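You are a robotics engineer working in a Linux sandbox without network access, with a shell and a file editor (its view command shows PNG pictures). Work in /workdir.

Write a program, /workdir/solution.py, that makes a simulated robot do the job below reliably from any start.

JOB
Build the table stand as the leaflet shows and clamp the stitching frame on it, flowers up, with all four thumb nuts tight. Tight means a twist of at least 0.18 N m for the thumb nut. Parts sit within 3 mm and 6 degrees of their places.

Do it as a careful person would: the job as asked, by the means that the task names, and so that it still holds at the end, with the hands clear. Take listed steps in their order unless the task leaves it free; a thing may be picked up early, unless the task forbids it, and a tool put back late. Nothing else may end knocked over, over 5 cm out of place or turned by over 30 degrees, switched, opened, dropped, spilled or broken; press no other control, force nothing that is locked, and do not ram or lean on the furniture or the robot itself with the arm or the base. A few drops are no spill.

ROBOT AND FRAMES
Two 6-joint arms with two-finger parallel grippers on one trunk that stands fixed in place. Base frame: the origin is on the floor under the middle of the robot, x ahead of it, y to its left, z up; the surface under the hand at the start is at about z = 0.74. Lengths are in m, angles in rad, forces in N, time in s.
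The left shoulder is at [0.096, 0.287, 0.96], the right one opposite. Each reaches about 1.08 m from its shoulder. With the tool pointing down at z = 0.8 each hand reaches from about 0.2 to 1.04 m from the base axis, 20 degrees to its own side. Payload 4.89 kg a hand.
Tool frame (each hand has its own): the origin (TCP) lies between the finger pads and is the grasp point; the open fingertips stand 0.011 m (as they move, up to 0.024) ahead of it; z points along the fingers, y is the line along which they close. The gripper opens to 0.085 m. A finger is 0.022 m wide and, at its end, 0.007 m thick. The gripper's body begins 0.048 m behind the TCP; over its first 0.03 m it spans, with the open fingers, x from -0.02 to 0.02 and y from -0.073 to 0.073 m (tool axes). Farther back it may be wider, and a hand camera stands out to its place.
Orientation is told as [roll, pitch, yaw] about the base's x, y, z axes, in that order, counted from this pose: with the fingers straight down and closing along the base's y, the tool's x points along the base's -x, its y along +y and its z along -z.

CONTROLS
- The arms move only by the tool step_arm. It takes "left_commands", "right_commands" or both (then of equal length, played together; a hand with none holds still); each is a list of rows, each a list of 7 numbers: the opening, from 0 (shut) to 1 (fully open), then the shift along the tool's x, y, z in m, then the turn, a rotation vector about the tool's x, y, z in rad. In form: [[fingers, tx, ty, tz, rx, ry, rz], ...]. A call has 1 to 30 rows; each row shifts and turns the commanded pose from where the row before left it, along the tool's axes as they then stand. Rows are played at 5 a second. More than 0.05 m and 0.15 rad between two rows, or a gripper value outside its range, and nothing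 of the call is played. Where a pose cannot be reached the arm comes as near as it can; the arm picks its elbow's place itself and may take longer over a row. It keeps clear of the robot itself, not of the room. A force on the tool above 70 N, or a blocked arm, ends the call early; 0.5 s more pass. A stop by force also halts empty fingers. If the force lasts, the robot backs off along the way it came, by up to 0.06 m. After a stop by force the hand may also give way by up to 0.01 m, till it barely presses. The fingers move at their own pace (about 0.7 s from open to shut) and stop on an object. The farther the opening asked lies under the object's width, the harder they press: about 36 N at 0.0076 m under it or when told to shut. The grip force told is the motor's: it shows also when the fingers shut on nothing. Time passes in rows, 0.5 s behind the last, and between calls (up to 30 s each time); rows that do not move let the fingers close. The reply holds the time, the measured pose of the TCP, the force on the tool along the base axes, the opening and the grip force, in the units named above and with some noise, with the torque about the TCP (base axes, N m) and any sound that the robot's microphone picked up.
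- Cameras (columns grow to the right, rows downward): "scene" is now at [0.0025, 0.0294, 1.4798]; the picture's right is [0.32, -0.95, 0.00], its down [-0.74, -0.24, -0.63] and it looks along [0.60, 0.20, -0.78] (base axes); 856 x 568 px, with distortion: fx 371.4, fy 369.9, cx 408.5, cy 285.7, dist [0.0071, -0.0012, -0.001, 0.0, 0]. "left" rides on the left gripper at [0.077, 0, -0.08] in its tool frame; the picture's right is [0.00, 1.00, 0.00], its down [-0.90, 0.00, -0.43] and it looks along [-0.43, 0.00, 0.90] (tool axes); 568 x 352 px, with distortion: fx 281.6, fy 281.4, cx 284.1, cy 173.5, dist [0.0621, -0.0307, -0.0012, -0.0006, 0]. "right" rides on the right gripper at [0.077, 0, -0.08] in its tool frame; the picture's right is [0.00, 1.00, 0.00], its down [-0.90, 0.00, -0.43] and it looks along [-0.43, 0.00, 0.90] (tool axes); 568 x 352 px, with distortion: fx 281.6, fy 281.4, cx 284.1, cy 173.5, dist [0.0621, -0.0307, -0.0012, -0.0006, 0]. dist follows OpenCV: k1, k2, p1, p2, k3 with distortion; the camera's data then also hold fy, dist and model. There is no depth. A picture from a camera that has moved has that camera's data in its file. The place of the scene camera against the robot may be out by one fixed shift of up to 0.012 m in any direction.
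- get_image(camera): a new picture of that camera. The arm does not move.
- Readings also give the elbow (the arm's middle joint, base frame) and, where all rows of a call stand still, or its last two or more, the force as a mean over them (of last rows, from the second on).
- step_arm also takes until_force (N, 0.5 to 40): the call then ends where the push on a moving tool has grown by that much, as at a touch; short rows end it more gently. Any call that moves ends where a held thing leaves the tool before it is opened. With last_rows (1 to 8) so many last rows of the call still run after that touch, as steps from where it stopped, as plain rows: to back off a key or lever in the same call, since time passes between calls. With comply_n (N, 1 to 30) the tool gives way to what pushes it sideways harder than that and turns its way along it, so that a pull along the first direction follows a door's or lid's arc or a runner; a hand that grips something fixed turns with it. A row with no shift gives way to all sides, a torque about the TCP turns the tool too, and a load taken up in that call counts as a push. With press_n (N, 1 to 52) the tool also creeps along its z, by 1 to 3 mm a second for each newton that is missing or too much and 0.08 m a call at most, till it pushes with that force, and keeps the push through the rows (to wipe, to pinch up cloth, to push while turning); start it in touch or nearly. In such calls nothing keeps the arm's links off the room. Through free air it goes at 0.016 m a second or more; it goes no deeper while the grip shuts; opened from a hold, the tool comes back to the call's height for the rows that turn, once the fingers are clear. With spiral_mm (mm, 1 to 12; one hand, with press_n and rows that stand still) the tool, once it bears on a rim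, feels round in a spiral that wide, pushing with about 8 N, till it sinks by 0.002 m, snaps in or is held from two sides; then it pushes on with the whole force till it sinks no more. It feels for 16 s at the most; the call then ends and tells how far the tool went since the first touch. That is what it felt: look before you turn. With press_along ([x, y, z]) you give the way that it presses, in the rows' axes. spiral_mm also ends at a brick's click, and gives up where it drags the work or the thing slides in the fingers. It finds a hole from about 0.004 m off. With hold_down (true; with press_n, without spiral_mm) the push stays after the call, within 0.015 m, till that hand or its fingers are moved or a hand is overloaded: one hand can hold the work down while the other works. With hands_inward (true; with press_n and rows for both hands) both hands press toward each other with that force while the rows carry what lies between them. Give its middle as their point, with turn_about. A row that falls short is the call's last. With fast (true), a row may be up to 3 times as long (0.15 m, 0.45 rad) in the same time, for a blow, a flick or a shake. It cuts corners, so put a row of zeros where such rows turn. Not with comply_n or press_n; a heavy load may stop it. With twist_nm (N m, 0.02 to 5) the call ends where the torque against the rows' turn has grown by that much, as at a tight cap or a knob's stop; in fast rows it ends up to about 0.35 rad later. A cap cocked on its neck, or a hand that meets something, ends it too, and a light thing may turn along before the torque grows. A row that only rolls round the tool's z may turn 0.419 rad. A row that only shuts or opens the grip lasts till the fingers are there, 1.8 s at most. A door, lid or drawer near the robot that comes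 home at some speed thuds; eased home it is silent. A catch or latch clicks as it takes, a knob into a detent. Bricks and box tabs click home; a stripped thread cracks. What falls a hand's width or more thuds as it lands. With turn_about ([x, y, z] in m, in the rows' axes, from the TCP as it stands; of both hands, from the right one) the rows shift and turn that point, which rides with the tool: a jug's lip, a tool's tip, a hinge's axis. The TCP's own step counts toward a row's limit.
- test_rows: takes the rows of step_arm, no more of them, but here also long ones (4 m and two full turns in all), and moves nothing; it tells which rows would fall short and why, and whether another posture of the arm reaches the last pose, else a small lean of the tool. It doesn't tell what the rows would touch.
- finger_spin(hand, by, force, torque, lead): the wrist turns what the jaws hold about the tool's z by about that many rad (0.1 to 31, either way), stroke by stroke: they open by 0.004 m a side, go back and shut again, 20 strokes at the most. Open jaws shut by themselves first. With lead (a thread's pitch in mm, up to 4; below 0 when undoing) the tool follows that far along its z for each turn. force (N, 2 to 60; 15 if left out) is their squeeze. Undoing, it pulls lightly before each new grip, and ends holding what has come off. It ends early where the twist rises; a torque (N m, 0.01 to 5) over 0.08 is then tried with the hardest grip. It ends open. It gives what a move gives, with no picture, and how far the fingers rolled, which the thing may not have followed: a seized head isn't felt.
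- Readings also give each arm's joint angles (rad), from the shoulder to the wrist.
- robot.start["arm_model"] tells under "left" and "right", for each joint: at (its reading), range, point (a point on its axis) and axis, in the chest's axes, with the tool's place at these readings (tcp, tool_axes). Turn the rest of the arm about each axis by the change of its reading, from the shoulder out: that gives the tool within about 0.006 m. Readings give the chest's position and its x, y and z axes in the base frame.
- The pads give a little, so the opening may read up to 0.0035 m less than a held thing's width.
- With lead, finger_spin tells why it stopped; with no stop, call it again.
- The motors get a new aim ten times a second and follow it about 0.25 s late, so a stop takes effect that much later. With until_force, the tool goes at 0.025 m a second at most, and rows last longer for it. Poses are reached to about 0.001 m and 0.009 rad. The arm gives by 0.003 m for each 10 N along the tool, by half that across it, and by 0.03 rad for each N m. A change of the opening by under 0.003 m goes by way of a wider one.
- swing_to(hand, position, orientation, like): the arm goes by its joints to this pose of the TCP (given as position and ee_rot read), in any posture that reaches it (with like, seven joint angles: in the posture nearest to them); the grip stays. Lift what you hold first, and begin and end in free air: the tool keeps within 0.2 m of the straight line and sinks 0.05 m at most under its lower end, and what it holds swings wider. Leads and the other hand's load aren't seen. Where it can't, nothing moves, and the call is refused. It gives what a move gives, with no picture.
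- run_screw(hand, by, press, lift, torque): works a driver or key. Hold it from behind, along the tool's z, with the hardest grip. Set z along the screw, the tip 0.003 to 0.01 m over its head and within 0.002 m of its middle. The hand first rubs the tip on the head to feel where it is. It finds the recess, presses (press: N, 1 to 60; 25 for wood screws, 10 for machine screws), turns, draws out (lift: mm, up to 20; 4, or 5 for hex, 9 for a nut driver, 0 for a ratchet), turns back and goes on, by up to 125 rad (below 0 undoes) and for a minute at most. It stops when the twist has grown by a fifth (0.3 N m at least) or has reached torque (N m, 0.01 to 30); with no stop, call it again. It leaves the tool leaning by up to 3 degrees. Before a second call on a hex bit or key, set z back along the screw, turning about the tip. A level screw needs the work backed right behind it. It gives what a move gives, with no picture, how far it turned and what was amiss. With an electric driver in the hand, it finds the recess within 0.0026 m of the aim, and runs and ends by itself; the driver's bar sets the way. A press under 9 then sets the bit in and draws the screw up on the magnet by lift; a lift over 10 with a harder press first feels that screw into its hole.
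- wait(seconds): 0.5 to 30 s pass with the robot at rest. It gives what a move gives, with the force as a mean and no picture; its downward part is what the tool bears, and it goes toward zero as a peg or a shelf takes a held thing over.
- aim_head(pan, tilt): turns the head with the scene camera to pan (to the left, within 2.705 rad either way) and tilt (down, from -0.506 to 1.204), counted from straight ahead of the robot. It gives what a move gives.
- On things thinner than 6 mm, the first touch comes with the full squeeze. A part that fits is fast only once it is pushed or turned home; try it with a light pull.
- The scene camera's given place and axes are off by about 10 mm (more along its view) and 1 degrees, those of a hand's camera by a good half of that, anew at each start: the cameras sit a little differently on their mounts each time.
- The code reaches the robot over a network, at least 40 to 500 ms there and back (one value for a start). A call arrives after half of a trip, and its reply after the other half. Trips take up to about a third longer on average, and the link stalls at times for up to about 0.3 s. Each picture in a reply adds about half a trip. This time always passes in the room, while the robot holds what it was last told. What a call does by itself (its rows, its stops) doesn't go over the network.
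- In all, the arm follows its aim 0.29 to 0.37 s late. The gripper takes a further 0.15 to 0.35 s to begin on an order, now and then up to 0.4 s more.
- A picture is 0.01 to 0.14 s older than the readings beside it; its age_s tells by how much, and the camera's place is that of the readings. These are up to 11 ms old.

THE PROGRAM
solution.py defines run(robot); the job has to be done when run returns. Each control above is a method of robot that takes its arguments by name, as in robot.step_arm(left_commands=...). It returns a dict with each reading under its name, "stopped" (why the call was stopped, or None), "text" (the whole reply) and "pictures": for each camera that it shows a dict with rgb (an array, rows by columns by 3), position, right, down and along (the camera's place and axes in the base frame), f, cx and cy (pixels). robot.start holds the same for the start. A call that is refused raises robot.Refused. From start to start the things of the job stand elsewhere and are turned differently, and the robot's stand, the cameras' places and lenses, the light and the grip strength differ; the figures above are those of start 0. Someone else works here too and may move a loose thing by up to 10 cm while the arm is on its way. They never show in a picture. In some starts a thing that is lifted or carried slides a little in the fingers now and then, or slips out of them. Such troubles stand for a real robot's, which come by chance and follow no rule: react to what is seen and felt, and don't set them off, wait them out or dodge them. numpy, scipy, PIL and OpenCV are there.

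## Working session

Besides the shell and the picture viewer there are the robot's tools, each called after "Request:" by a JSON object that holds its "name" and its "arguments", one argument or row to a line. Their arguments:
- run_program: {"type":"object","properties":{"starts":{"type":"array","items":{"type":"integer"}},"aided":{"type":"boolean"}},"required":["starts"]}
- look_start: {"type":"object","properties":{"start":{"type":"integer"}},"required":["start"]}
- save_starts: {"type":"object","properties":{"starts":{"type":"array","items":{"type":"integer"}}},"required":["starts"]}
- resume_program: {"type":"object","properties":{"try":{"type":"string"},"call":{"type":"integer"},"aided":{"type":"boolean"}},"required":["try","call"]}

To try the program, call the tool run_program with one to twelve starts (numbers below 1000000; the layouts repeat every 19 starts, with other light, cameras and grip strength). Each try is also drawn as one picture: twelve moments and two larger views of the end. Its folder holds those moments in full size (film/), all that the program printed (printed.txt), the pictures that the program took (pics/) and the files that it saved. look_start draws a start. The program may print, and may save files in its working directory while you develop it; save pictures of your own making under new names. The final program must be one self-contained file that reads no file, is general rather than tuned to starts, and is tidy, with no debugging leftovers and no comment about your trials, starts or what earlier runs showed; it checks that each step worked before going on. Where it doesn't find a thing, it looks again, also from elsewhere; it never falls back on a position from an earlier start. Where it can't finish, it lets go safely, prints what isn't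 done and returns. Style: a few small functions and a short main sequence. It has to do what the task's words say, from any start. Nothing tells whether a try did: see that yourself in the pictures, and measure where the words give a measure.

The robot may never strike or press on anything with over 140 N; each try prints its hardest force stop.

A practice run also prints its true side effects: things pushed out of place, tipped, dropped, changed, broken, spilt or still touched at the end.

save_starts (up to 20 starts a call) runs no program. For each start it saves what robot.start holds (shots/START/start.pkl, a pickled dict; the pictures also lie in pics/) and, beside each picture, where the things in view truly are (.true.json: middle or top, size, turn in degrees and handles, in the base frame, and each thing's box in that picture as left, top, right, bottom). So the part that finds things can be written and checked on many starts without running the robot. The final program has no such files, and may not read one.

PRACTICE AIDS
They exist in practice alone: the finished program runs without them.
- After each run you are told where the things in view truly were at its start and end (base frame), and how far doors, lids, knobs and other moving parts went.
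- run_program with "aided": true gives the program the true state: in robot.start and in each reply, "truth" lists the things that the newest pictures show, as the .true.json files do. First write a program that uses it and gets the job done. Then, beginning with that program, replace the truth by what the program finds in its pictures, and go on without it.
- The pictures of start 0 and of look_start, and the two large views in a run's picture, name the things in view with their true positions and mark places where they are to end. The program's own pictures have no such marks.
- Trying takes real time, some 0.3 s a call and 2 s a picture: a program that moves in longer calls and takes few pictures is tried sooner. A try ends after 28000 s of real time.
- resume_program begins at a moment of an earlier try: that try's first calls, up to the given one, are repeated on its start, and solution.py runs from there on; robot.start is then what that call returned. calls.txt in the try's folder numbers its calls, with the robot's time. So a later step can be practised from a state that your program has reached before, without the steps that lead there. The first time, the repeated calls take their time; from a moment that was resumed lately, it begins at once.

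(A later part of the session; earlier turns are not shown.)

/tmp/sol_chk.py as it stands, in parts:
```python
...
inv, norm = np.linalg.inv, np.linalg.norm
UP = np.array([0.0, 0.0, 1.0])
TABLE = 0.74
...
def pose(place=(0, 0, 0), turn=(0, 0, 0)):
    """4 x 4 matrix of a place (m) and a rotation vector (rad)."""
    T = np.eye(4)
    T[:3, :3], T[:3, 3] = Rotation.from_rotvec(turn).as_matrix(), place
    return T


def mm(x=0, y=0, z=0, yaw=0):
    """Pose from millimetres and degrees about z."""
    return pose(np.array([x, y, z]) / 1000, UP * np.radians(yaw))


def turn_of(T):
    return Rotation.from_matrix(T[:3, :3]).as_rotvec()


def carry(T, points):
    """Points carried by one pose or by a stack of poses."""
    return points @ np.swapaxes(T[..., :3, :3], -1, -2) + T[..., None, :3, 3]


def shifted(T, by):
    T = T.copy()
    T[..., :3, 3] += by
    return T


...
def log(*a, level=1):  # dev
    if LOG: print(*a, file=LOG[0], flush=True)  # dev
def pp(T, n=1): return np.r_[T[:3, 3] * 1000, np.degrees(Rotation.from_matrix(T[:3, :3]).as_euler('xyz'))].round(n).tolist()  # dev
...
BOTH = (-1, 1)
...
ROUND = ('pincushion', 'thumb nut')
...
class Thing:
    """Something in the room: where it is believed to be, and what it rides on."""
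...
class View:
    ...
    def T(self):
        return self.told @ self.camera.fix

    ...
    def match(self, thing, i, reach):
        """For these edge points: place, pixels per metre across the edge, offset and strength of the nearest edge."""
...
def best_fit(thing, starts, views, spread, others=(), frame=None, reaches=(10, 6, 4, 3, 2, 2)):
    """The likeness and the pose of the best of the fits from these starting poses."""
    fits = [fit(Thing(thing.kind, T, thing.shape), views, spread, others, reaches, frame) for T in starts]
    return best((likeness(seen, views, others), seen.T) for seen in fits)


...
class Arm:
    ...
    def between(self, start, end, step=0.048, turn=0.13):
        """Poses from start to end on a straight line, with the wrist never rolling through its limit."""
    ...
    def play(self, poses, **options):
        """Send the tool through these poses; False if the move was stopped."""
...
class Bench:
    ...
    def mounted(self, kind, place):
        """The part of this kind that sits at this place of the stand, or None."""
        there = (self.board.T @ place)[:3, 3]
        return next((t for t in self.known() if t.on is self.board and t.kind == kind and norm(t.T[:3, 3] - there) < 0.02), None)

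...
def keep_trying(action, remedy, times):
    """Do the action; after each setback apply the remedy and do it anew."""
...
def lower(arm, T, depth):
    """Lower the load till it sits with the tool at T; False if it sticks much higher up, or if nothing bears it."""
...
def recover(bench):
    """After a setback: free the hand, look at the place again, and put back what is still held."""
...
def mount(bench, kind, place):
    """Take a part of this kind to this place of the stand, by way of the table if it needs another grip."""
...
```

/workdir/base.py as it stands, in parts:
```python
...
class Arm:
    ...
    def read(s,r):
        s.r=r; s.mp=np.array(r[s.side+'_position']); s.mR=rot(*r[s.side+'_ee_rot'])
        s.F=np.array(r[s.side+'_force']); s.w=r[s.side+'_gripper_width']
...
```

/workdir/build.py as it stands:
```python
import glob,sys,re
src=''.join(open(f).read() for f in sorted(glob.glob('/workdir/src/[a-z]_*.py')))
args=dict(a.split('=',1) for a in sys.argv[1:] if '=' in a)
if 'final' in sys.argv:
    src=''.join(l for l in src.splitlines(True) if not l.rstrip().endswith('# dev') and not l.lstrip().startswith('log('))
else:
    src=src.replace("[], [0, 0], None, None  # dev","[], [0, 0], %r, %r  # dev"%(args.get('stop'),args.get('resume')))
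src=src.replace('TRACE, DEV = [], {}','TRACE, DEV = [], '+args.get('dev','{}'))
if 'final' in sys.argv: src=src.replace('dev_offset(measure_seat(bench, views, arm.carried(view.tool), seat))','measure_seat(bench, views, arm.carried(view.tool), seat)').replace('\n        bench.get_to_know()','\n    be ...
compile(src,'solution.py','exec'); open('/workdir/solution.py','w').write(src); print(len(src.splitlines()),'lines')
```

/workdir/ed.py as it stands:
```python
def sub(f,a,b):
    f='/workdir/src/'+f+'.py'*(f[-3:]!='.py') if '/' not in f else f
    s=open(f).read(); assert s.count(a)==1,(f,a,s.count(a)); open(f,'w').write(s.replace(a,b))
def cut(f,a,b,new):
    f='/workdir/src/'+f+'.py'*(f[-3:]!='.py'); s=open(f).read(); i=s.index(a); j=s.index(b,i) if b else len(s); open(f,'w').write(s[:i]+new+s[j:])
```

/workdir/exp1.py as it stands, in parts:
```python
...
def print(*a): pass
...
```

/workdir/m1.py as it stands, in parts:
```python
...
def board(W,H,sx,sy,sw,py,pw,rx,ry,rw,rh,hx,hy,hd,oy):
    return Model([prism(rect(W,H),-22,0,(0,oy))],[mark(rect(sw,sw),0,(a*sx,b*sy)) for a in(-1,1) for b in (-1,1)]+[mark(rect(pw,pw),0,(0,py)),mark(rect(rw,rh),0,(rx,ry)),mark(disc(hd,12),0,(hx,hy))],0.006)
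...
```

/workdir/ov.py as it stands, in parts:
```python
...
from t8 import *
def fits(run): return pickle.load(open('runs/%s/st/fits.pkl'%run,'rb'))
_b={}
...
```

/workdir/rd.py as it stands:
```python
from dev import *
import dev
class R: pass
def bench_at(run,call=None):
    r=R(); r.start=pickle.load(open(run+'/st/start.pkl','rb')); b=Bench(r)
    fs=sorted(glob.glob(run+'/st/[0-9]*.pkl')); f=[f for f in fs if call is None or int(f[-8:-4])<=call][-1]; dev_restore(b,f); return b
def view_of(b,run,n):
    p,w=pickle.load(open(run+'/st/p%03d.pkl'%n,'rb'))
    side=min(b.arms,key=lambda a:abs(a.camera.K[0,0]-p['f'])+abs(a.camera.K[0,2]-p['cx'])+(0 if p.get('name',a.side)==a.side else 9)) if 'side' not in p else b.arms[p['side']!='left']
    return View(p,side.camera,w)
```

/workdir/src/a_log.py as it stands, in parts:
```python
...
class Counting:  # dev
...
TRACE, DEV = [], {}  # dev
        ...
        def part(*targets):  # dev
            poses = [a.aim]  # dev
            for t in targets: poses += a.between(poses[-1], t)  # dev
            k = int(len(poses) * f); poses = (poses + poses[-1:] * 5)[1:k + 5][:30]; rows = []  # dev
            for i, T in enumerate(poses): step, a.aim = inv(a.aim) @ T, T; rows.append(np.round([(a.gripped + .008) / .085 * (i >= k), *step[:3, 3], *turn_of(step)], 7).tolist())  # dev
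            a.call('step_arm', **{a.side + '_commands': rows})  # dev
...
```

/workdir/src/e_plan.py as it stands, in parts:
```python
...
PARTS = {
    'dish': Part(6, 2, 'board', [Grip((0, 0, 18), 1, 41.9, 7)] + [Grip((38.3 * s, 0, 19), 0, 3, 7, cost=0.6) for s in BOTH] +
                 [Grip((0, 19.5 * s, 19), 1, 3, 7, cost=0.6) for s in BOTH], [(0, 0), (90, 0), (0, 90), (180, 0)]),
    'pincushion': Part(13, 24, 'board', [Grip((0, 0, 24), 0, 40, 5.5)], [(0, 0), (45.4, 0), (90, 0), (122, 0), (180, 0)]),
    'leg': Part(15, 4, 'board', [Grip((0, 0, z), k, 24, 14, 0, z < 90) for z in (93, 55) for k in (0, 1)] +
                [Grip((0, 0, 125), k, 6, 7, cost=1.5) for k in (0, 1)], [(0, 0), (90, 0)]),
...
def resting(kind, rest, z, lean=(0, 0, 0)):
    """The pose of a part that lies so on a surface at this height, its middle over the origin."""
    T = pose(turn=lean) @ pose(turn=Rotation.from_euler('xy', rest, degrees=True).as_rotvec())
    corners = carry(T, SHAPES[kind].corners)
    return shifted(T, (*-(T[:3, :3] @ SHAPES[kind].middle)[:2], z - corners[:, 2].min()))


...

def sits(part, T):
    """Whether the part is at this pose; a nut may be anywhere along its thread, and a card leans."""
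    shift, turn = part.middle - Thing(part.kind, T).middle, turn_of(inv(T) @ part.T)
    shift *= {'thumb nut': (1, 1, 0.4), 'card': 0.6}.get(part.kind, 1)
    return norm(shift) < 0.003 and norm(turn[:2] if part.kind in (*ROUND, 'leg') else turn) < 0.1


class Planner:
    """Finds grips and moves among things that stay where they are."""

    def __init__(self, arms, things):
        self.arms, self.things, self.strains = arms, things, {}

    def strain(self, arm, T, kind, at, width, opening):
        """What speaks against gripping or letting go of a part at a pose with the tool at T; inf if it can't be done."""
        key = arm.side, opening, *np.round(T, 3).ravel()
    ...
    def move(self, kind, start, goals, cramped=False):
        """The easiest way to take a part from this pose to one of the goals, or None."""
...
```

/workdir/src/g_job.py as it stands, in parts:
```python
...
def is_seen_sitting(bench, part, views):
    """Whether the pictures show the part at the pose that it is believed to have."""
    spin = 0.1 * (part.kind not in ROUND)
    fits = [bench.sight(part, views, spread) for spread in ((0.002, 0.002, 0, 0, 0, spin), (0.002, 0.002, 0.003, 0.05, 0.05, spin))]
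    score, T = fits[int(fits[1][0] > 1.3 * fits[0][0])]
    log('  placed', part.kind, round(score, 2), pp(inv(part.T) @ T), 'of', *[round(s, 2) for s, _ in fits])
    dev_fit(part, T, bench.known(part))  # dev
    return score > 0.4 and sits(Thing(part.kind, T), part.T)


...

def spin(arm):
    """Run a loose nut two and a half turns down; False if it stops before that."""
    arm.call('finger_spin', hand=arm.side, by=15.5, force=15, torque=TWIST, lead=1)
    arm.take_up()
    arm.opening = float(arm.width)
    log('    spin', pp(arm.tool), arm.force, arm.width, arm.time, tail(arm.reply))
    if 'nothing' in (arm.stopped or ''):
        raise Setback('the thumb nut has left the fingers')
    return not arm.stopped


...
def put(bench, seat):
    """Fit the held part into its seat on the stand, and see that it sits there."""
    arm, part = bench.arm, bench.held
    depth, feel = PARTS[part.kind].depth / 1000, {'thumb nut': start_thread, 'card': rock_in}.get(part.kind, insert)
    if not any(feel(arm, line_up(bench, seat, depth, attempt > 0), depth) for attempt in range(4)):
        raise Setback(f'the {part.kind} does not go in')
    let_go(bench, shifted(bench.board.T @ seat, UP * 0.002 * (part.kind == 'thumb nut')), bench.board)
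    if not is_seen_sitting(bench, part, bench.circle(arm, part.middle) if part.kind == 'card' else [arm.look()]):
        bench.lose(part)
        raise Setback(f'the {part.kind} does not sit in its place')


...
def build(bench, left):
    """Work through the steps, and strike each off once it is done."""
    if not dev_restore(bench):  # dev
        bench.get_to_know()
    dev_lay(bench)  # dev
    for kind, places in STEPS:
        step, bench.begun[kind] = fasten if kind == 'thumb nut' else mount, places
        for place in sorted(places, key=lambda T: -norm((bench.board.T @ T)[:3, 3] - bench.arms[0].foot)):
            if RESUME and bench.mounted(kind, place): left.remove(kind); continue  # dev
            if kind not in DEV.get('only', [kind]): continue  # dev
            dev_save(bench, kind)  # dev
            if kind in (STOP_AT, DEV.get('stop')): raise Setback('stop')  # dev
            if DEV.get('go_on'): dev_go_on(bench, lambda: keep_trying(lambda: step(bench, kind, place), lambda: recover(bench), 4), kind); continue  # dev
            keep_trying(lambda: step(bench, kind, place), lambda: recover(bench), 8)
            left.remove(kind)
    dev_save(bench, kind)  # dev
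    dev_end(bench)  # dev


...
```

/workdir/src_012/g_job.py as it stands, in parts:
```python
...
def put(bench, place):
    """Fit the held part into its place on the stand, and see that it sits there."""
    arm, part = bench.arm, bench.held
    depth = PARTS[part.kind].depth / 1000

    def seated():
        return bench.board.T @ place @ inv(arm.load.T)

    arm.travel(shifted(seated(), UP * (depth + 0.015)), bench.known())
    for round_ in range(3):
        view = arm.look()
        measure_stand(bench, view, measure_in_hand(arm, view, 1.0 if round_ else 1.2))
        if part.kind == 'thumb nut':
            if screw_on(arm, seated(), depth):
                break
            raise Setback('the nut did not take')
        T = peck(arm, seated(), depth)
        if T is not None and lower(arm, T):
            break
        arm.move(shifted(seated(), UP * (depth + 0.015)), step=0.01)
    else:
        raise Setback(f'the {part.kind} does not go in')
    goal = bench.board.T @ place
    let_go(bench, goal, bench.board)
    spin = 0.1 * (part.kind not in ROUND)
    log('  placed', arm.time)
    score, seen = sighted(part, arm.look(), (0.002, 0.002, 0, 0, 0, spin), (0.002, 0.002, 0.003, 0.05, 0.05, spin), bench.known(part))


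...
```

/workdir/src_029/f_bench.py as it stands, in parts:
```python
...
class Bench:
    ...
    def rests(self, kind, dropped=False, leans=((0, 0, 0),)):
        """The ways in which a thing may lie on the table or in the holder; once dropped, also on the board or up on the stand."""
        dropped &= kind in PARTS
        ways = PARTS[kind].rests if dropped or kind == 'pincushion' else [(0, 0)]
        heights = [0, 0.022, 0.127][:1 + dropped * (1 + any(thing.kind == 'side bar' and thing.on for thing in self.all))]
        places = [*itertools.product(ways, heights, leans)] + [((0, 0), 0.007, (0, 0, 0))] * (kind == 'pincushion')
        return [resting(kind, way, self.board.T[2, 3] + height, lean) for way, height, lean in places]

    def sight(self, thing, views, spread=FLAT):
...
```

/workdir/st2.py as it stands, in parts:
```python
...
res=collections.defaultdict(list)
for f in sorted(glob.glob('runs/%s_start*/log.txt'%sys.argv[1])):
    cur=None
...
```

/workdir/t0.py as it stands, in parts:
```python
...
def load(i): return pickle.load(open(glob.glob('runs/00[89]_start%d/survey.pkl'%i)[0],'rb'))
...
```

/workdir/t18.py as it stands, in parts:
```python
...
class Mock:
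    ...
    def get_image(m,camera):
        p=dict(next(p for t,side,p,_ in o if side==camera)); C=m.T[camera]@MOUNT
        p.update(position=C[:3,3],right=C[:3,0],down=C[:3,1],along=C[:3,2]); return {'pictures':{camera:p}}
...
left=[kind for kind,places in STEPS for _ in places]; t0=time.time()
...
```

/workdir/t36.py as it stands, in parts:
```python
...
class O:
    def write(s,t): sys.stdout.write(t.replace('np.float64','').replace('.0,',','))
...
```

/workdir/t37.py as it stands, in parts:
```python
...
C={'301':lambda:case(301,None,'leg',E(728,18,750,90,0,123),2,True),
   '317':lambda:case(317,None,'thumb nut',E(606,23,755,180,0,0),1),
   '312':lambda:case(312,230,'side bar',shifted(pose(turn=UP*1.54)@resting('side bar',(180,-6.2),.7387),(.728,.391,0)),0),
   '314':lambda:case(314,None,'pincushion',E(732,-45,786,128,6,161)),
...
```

```bash
cd /workdir && export OMP_NUM_THREADS=1 OPENBLAS_NUM_THREADS=1 && cat > t46.py <<'E'
from t37 import *
import re
for f in sorted(glob.glob('runs/02[2-9]_start*/log.txt')):
    run=f[:-8]; L=open(f).read().split('\n')
    if not any('placed frame' in l for l in L): continue
    try: F=pickle.load(open(run+'/st/fits.pkl','rb'))
    except Exception as e: print(run,'nofits'); continue
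    b=None; pic=None; low=None; drop=''
    for l in L:
        if m:=re.match(r'\s+pic (\d+) call (\d+)',l): pic,call=int(m[1]),int(m[2])
        if l.strip().startswith('lower'): low=l
        if 'DROP frame' in l or 'DROP side' in l or 'slipped' in l and ('frame' in l or 'side bar' in l): drop+=l.split()[1][0] if 'DROP' in l else 'n'
        if 'placed frame' in l:
            b=bench_at(run,call); v=view_of(b,run,pic); fs=[x for x in F if x[0]==pic and x[1]=='frame']
            if not fs: continue
            t=Thing('frame',fs[-1][2]); others=[Thing(k,T) for k,T in fs[-1][5]]
            s0,T0=best_fit(t,[t.T],[v],(.002,.002,0,0,0,.1),others); s,T=best_fit(t,[t.T],[v],(.002,.002,.003,.05,.05,.1),others)
            z=(carry(T,np.array([[x*.12,y*.075,0] for x in BOTH for y in BOTH]))[:,2]-t.T[2,3])*1000
            lo=re.findall(r'\[([^]]*)\]',low)
            print(run[5:].replace('_start',':'),drop.ljust(3),'%.2f %.2f'%(s0,s),np.round(pp(inv(t.T)@T),1)[:2],z.round(1),'|',lo[0].split(',')[2],lo[1].split()[-1],np.round(np.array(lo[2].split(),float)[:2],2),flush=True)
E
python t46.py 2>&1 | cut -c1-130
```

```text
022:2     0.83 0.83 [0.1 0.3] [-0.4 -0.2  0.1  0.3] |  -1.62 0.3 [ 0.09 -0.07]
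022:2     0.76 0.83 [ 0.4 -0.2] [-1.2 -0.4 -0.8 -0. ] |  0.27 4.3 [0.01 0.02]
022:44     0.79 0.81 [0.4 0.5] [-1.  -1.   0.1  0.1] |  0.0 0.7 [ 0.05 -0.15]
022:44     0.81 0.83 [0.7 0.1] [-0.8 -0.5 -0.6 -0.3] |  0.47 4.5 [0.17 0.03]
022:47     0.81 0.79 [-0.2  0.1] [-1.1 -0.8 -0.7 -0.4] |  -0.1 4.3 [0.03 0.04]
022:47     0.82 0.85 [ 0.1 -0.2] [ 0.2  0.8 -0.6  0. ] |  0.04 4.1 [0.06 0.01]
022:48 n   0.82 0.82 [-1.6  0.2] [-0.7 -0.4 -0.   0.3] |  0.1 -0.2 [0.06 0.05]
022:48 n   0.84 0.84 [0.2 0.3] [-0.2 -0.  -0.   0.2] |  0.41 6.3 [0.02 0.03]
022:52     0.81 0.81 [0.2 1. ] [-0.4 -0.3  0.4  0.4] |  0.3 3.6 [0.03 0.07]
022:52     0.82 0.82 [0.  0.4] [-0.5 -0.3 -0.1  0.2] |  0.18 3.9 [0.01 0.01]
023:101 s   0.78 0.81 [0.5 0.4] [-0.7 -1.  -0.  -0.4] |  0.3 4.3 [0.15 0.15]
023:103 f   0.79 0.79 [-0.2 -0.2] [ 3.2 -0.6  3.8  0.1] |  2.41 10.1 [0.15 0.13]
023:103 f   0.83 0.83 [ 0.9 -0.4] [-0.2  0.2 -0.6 -0.1] |  0.25 4.7 [-0.13  0.02]
023:104 s   0.77 0.81 [-1.2  0.5] [-0.3 -0.9  0.  -0.5] |  0.3 1.2 [ 0.03 -0.21]
023:104 s   0.78 0.78 [ 0.6 -0.2] [ 0.2  0.5 -0.6 -0.3] |  -0.01 0.9 [-0.02 -0.01]
023:105 fn  0.76 0.79 [-0.7 -0.1] [-0.3 -0.7 -0.1 -0.5] |  -0.0 2.4 [ 0.11 -0.08]
023:2     0.81 0.82 [-0.4  0.3] [-0.9 -0.6 -0.2  0.1] |  -0.2 3. [0.05 0.07]
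023:2     0.75 0.83 [0.3 0.3] [-0.7 -0.1 -1.2 -0.6] |  0.0 4. [0.03 0.04]
023:48     0.66 0.84 [-1.9 -0.3] [7.5 7.6 0.5 0.5] |  0.61 0.1 [0.09 0.08]
023:48     0.81 0.86 [0.4 0.1] [-0.3 -0.1 -0.4 -0.1] |  0.26 7.1 [0.03 0.04]
023:52     0.79 0.80 [-0.7  0.5] [-0.6  0.   0.3  0.9] |  1.3 7.3 [-0.1   0.05]
023:52     0.78 0.78 [0.5 0.2] [-0.6 -0.5 -0.3 -0.2] |  0.37 5.8 [ 0.13 -0.01]
024:202 ss  0.69 0.74 [-0.7 -1.1] [ 2.9 -1.   3.9  0. ] |  2.2 7.4 [ 0.1  -0.02]
024:203 ss  0.63 0.82 [-0.5  1.6] [-0.5  4.1  0.1  4.7] |  -1.74 -0.9 [0.05 0.05]
024:204 ssf 0.81 0.81 [ 0.4 -0.4] [-0.6 -0.3  0.1  0.3] |  0.1 3. [0.09 0.04]
024:207 ssf 0.77 0.79 [-1.1  0.1] [-1.9 -0.8 -0.6  0.5] |  0.0 6. [0.17 0.09]
024:209 ss  0.39 0.79 [ 2.2 -0.5] [-0.8  4.9 -0.3  5.4] |  0.4 4.1 [-0.09 -0.22]
024:209 ss  0.54 0.78 [-0.7  0.4] [-0.6  3.3 -0.9  3. ] |  -0.02 3.1 [ 0.01 -0.3 ]
026:303     0.64 0.84 [ 0.7 -1.9] [-1.5 -0.   4.1  5.5] |  1.4 0.3 [0.03 0.01]
026:304     0.78 0.78 [-1.   0.1] [-0.6 -0.2 -0.   0.4] |  0.2 1.5 [-0.28  0.04]
026:305     0.63 0.81 [-0.7  1.4] [-1.   4.   0.2  5.2] |  0.1 4.2 [-0.06 -0.17]
026:306 sf  0.59 0.79 [-2.  -1.2] [5.2 4.9 0.7 0.4] |  3.17 13.4 [0.   0.07]
026:306 sf  0.78 0.79 [ 0.6 -0.5] [-0.6 -0.2 -0.5 -0.1] |  2.22 6.6 [-0.06  0.13]
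026:306 sf  0.83 0.81 [ 0.  -0.4] [-0.8 -0.7  0.1  0.3] |  0.28 6. [0.02 0.01]
026:307 ss  0.80 0.79 [0.2 0.3] [-0.5 -0.5 -0.2 -0.2] |  0.0 2.9 [ 0.08 -0.02]
026:307 ss  0.77 0.77 [ 0.6 -0.3] [ 0.1  0.2 -0.2 -0. ] |  -0.57 4.6 [ 0.07 -0.02]
026:311 f   0.77 0.79 [ 0.2 -1.3] [-0.3 -0.7 -0.2 -0.6] |  -0.47 3.2 [0.02 0.02]
026:311 f   0.77 0.80 [-0.4  0.1] [-0.3 -0.9  0.3 -0.3] |  0.77 5.2 [-0.01  0.02]
026:312 ssn 0.60 0.75 [-1.3  0.2] [ 4.3  3.7  0.4 -0.2] |  1.37 3.6 [0.27 0.02]
026:312 ssn 0.56 0.79 [1.9 0.5] [ 4.2  4.8 -0.3  0.4] |  0.27 4.7 [ 0.22 -0.02]
026:312 ssn 0.56 0.79 [1.9 0.5] [ 4.2  4.8 -0.3  0.4] |  0.27 4.7 [ 0.22 -0.02]
026:315     0.78 0.76 [-0.3  0.2] [-0.6 -1.8  0.2 -1. ] |  -1.77 0.2 [-0.17 -0.02]
026:315     0.73 0.76 [-0.4 -0.3] [-0.  -0.8 -0.1 -0.9] |  0.42 4.2 [0.   0.14]
026:317     0.81 0.81 [0.1 0.7] [-0.2 -0.4  0.1 -0.1] |  0.0 3. [-0.04 -0.08]
027:405 nn  0.76 0.77 [0.2 0.6] [-0.9 -1.3  0.3 -0.2] |  -0.95 -0.3 [0.16 0.13]
029:601 sf  0.81 0.82 [0.7 0.4] [ 0.6 -0.3 -0.7 -1.6] |  0.0 3.5 [0.01 0.09]
029:602 sf  0.53 0.80 [-0.8  1.2] [-0.6  2.6  1.   4.2] |  1.0 3.5 [-0.01 -0.2 ]
029:603 ssf 0.80 0.79 [ 0.  -0.8] [-0.9 -0.3  0.1  0.7] |  0.2 -0.1 [0.04 0.07]
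029:604 snf 0.57 0.73 [ 0.2 -2. ] [ 4.4  3.5  0.5 -0.4] |  1.0 4.6 [-0.07  0.19]
029:605 sf  0.78 0.78 [0.9 0.5] [-0.9 -0.6  0.3  0.6] |  -1.05 2.2 [-0.08 -0.03]
029:606 sf  0.81 0.82 [0.3 0.1] [-0.8  0.2 -0.5  0.5] |  0.1 4.4 [0.   0.05]
029:607 ssf 0.73 0.74 [-0.3  0.1] [-0.9 -0.9  0.4  0.4] |  -1.39 1.7 [0.05 0.21]
029:608 sf  0.80 0.81 [ 0.  -0.1] [-0.4 -0.6  0.3  0.2] |  -0.1 3.1 [0.05 0.04]
029:610 snf 0.73 0.74 [0.8 0.5] [-0.2 -0.7  0.6  0.1] |  -0.51 5.3 [0.04 0.04]
029:612 ssf 0.78 0.80 [-1.   0.5] [-5.3  0.8 -4.5  1.5] |  0.2 5. [-0.05  0.09]
```

```bash
cd /workdir && export OMP_NUM_THREADS=1 OPENBLAS_NUM_THREADS=1 && cat > t47.py <<'E'
from t37 import *
import re
out=collections.defaultdict(list)
for f in sorted(glob.glob('runs/%s_start*/log.txt'%sys.argv[1])):
    run=f[:-8]; L=open(f).read().split('\n')
    try: F=pickle.load(open(run+'/st/fits.pkl','rb'))
    except Exception as e: continue
    b=None; prev=''
    for l in L:
        if m:=re.match(r'\s+pic (\d+) call (\d+)',l): pic,call=int(m[1]),int(m[2]); fresh=any(k in prev for k in('lower','borne','spin'))
        if l.strip().startswith(('lower','borne','spin','placed')) : prev=l
        if l.strip().startswith('lower'): low=l
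        if (m:=re.match(r'\s+placed ([a-z ]+) 0',l)) and fresh and m[1] not in('frame','card','thumb nut'):
            kind=m[1]; b=b or bench_at(run,call); v=view_of(b,run,pic); fs=[x for x in F if x[0]==pic and x[1]==kind]
            if not fs or fs[-1][2][2,3]<.7445: continue
            t=Thing(kind,fs[-1][2]); others=[Thing(k,T) for k,T in fs[-1][5]]; sp=.1*(kind not in ROUND)
            s0,T0=best_fit(t,[t.T],[v],(.002,.002,0,0,0,sp),others); s,T=best_fit(t,[t.T],[v],(.002,.002,.003,.05,.05,sp),others)
            z=(carry(T,t.shape.corners)-carry(t.T,t.shape.corners))[:,2]*1000
            lo=float(re.findall(r'\[([^]]*)\]',low)[0].split(',')[2])
            out[kind].append((run[5:].replace('_start',':'),pic,round(s0,2),round(s,2),round(float(z.max()),1),lo))
for k,v in out.items():
    z=np.array([x[4] for x in v]); print(k,len(v),'z pct',np.percentile(z,[5,50,90,97]).round(1),'lower pct',np.percentile([x[5] for x in v],[5,50,90,97]).round(1)); print('   ',[x for x in v if x[4]>2.2 or x[5]>2.2])
E
python t47.py '02[2-6]' > /tmp/a.txt 2>&1 & python t47.py '02[7-9]' > /tmp/b.txt 2>&1; wait; cat /tmp/a.txt /tmp/b.txt | cut -c1-900
```

```text
dish 40 z pct [-0.6  2.   3.4  4.9] lower pct [-0.3  0.2  0.5  0.7]
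    [('022:44', 23, 0.89, 0.87, 2.4, 0.14), ('022:52', 23, 0.8, 0.65, 6.7, 0.0), ('023:100', 23, 0.75, 0.71, 2.7, 0.1), ('023:107', 23, 0.79, 0.8, 3.3, 0.2), ('023:48', 23, 0.75, 0.74, 2.9, 0.5), ('023:52', 23, 0.68, 0.69, 5.0, 0.09), ('024:200', 23, 0.81, 0.78, 2.3, 0.2), ('024:201', 33, 0.83, 0.72, 4.3, 0.1), ('024:204', 23, 0.74, 0.72, 4.1, -0.1), ('024:206', 23, 0.74, 0.73, 2.4, 0.4), ('024:209', 28, 0.83, 0.79, 2.7, 0.1), ('026:303', 23, 0.7, 0.71, 2.3, 0.7), ('026:304', 23, 0.81, 0.8, 2.9, 0.4), ('026:305', 23, 0.73, 0.78, 2.3, 0.3), ('026:312', 23, 0.79, 0.8, 2.6, 0.2), ('026:314', 23, 0.79, 0.82, 2.3, 0.1), ('026:317', 23, 0.76, 0.76, 3.0, -0.36)]
pincushion 38 z pct [-0.4  0.2  1.   1.9] lower pct [-0.2  0.2  0.4  1.3]
    []
leg 128 z pct [-1.3 -0.1  0.6  0.8] lower pct [-0.1  0.3  0.7  1.2]
    []
side bar 59 z pct [0.  0.6 1.5 2.1] lower pct [-0.2  0.2  0.5  1. ]
    [('024:201', 64, 0.4, 0.57, 14.6, 3.4), ('026:312', 67, 0.79, 0.8, 2.3, -1.06)]
toe clamp 83 z pct [-1.   0.7  4.8  8.1] lower pct [-0.2  0.   0.5  3.3]
    [('022:2', 58, 0.56, 0.46, 5.0, -0.15), ('022:2', 64, 0.49, 0.47, 4.6, -0.04), ('022:47', 58, 0.63, 0.49, 4.3, 0.1), ('022:48', 61, 0.55, 0.46, 3.7, -0.2), ('022:48', 64, 0.6, 0.47, 3.4, -0.1), ('022:52', 51, 0.57, 0.51, 4.8, 0.0), ('022:52', 54, 0.59, 0.52, 4.6, 0.2), ('022:52', 60, 0.54, 0.53, 8.6, -0.11), ('023:103', 68, 0.59, 0.51, 4.1, 0.0), ('023:103', 71, 0.52, 0.66, 2.4, -0.2), ('023:103', 74, 0.6, 0.63, 3.0, 3.8), ('023:104', 63, 0.62, 0.51, 2.7, 0.0), ('023:105', 74, 0.6, 0.48, 4.8, 2.0), ('023:105', 77, 0.6, 0.47, 4.5, -0.2), ('023:2', 53, 0.57, 0.46, 11.2, 0.0), ('023:2', 59, 0.55, 0.53, 3.0, 0.1), ('023:48', 51, 0.46, 0.51, 6.9, -0.08), ('023:52', 50, 0.63, 0.51, 5.0, -0.1), ('023:52', 59, 0.57, 0.4, 12.5, -0.25), ('026:304', 62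, 0.57, 0.51, 4.0, 0.2), ('026:305', 75, 0.55, 0.6, 2.2, 3.3), ('026:305', 97, 0.33, 0.29, 3.4, 8.71), ('026:307', 89, 0.58, 0.48, 2.9, -0.3), ('
chart post 15 z pct [-0.6  0.2  0.7  1. ] lower pct [-0.3  0.2  0.6  1.5]
    [('026:312', 143, 0.91, 0.9, 0.2, 2.23)]
Traceback (most recent call last):
  File "/workdir/t47.py", line 14, in <module>
    kind=m[1]; b=b or bench_at(run,call); v=view_of(b,run,pic); fs=[x for x in F if x[0]==pic and x[1]==kind]
                      ~~~~~~~~^^^^^^^^^^
  File "/workdir/rd.py", line 6, in bench_at
    fs=sorted(glob.glob(run+'/st/[0-9]*.pkl')); f=[f for f in fs if call is None or int(f[-8:-4])<=call][-1]; dev_restore(b,f); return b
                                                  ~~~~~~~~~~~~~~~~~~~~~~~~~~~~~~~~~~~~~~~~~~~~~~~~~~~~~~^^^^
IndexError: list index out of range
```

```bash
cd /workdir && export OMP_NUM_THREADS=1 OPENBLAS_NUM_THREADS=1 && python - <<'E'
from ed import *
sub('g_job',"def spin(arm):",'''def slide_in(arm, T, depth):
    """Set the frame down askew, the corner at the hand first and well inside. Draw that end to its fence and
    lower the other end; then draw the gripped rail to the end blocks and lower the other rail."""
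    sides = np.sign(inv(arm.load.T)[:2, 3])
    corner = T @ arm.load.T @ mm(*sides * (130, 75))

    def askew(x, y, z, pitch, roll):
        return corner @ mm(*sides * (x, y), z) @ pose(turn=(-roll * sides[1], pitch * sides[0], 0)) @ inv(corner) @ T

    def follow(*stops):
        ways = [arm.between(*ends, 0.002, 0.01) + [ends[1]] for ends in itertools.pairwise([arm.aim, *stops])]
        return arm.play(sum(ways, []), until_force=15)

    arm.move(askew(-3, -2.5, 14, 0.035, 0.03), step=0.02)
    if not (follow(*(askew(x, -2.5, 2, 0.035, 0.03) for x in (-3, 2.5, 0.8)), end := askew(0.8, -2.5, 2, 0, 0.03))
            and lower(arm, shifted(end, -0.002 * UP), depth)):
        return False
    z = 1000 * (arm.tool - end)[2, 3] + 2
    return (follow(*(askew(0.8, y, z + 1.2, 0, 0.03) for y in (-2.5, 2.2, 0.7)), askew(0.8, 0.7, z + 1.2, 0, 0))
            and lower(arm, askew(0.8, 0.7, z, 0, 0), depth))


def spin(arm):''')
sub('g_job',"""    depth, feel = PARTS[part.kind].depth / 1000, {'thumb nut': start_thread, 'card': rock_in}.get(part.kind, insert)
""","""    depth = PARTS[part.kind].depth / 1000
    feel = {'frame': slide_in, 'thumb nut': start_thread, 'card': rock_in}.get(part.kind, insert)
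""")
sub('g_job',"fits[int(fits[1][0] > 1.3 * fits[0][0])]","fits[int(part.kind == 'frame' or fits[1][0] > 1.3 * fits[0][0])]")
cut('e_plan',"def sits(","class Planner",'''def sits(part, T):
    """Whether the part is at this pose; a nut may be anywhere along its thread, and a card leans.
    A part that lies in a shallow bed must not be up on the rim with any corner."""
    seated, turn = Thing(part.kind, T), turn_of(inv(T) @ part.T)
    shift = (part.middle - seated.middle) * {'thumb nut': (1, 1, 0.4), 'card': 0.6}.get(part.kind, 1)
    cocked = part.kind in ('dish', 'frame') and (part.skin - seated.skin)[:, 2].max() > 0.0025
    return norm(shift) < 0.003 and norm(turn[:2] if part.kind in (*ROUND, 'leg') else turn) < 0.1 and not cocked


''')
sub('g_job',"            left.remove(kind)\n    dev_save","            dev_again(bench, kind, place)  # dev\n            left.remove(kind)\n    dev_save")
open('src/a_log.py','a').write('''def dev_again(b, kind, place):  # dev
    for off in DEV.get('again', {}).get(kind, []):  # dev
        for t in b.arm.robot.get_image(camera='scene').get('truth', []):  # dev
            if kind in t['name']: log('TRUE', t['centre'], t['tilt'], t.get('foot_top_z'))  # dev
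        if off is None: return  # dev
        DEV['offset'] = off; log('AGAIN', off); b.mounted(kind, place).on = None; keep_trying(lambda: mount(b, kind, place), lambda: recover(b), 3)  # dev
''')
sub('f_bench',"""        return [resting(kind, way, self.board.T[2, 3] + height, lean) for way, height, lean in places]
""","""        rests = [resting(kind, way, self.board.T[2, 3] + height, lean) for way, height, lean in places]
        return [rest for rest in rests if not dropped or Thing(kind, rest).high[2] < TABLE + 0.24]
""")
E
cat t18.py | head -40; python build.py "dev={'cap':1500,'stop':'toe clamp','only':['leg','side bar','frame'],'again':{'frame':[0,1.5,2,2.5,2,None]}}" && timeout 400 python t18.py 3 0.05 | tail -5
```

```text
# smoke test: kinematic mock robot, pictures replayed at random (scores forced)
from t5 import *
import dev
dev.LOG.append(open('v/mock.txt','w')); dev.dev_save=lambda *a:0; dev.dev_fit=lambda *a:0; dev.dev_view=lambda *a:0; dev.dev_restore=lambda b:True
i=int(sys.argv[1]); b=fresh(i); o,s=load(i); rng=np.random.default_rng(0)
class Mock:
    Refused=KeyError; n=0
    def __init__(m): m.T={a.side:a.tool.copy() for a in b.arms}; m.w={'left':.085,'right':.085}
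    def rep(m,stopped=None):
        r={'stopped':stopped,'time_s':0,'text':''}
        for a in b.arms:
            T=m.T[a.side]; r.update({a.side+'_position':T[:3,3]+a.bias,a.side+'_ee_rot':Rotation.from_matrix((T@inv(DOWN))[:3,:3]).as_euler('xyz'),a.side+'_force':[0,0,rng.choice([0,6.])],a.side+'_ft_torque':[0,0,0.],a.side+'_gripper_width':m.w[a.side]})
        return r
    def step_arm(m,**k):
        side='left' if 'left_commands' in k else 'right'
        for r in k[side+'_commands']:
            assert norm(r[1:4])<.05 and norm(r[4:])<.15 and 0<=r[0]<=1,r
            m.T[side]=m.T[side]@pose(r[1:4],r[4:]); m.w[side]=max(r[0]*.085,0 if r[0] else G[0])
        return m.rep()
    def wait(m,**k): return m.rep()
    def finger_spin(m,hand,**k): m.n+=1; m.w[hand]=.038; return m.rep('torque asked for' if m.n%3==0 else None)
    def get_image(m,camera):
        p=dict(next(p for t,side,p,_ in o if side==camera)); C=m.T[camera]@MOUNT
        p.update(position=C[:3,3],right=C[:3,0],down=C[:3,1],along=C[:3,2]); return {'pictures':{camera:p}}
m=Mock(); G=[0]
for a in b.arms: a.robot=m
g0=dev.grip
def g(part,move): G[0]=move.width; g0(part,move)
dev.grip=g
l0=dev.likeness; dev.likeness=lambda *a:(l0(*a),.1 if rng.random()<float(sys.argv[2]) else .8)[1]
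f0=dev.fit
def f(t,*a,**k): T=t.T; f0(t,*a,**k); t.move_to(T); return t
dev.fit=f
dev.dev_truth=lambda b:0; dev.DEV['nudge']=['leg','toe clamp']; dev.twist=lambda *a:True; dev.Bench.look_again=lambda s:[s.found(t,t.T) for t in s.lost[:]]
left=[kind for kind,places in STEPS for _ in places]; t0=time.time()
try: build(b,left); left=inspect(b)
except Setback as e: print('stop',e)
withdraw(b); print(left,time.time()-t0)
1837 lines
setback: the thumb nut is not where it was
setback: the thumb nut is not where it was
setback: the chart post is not seen in the hand
setback: the chart post does not go in
[] 24.85835313796997
```

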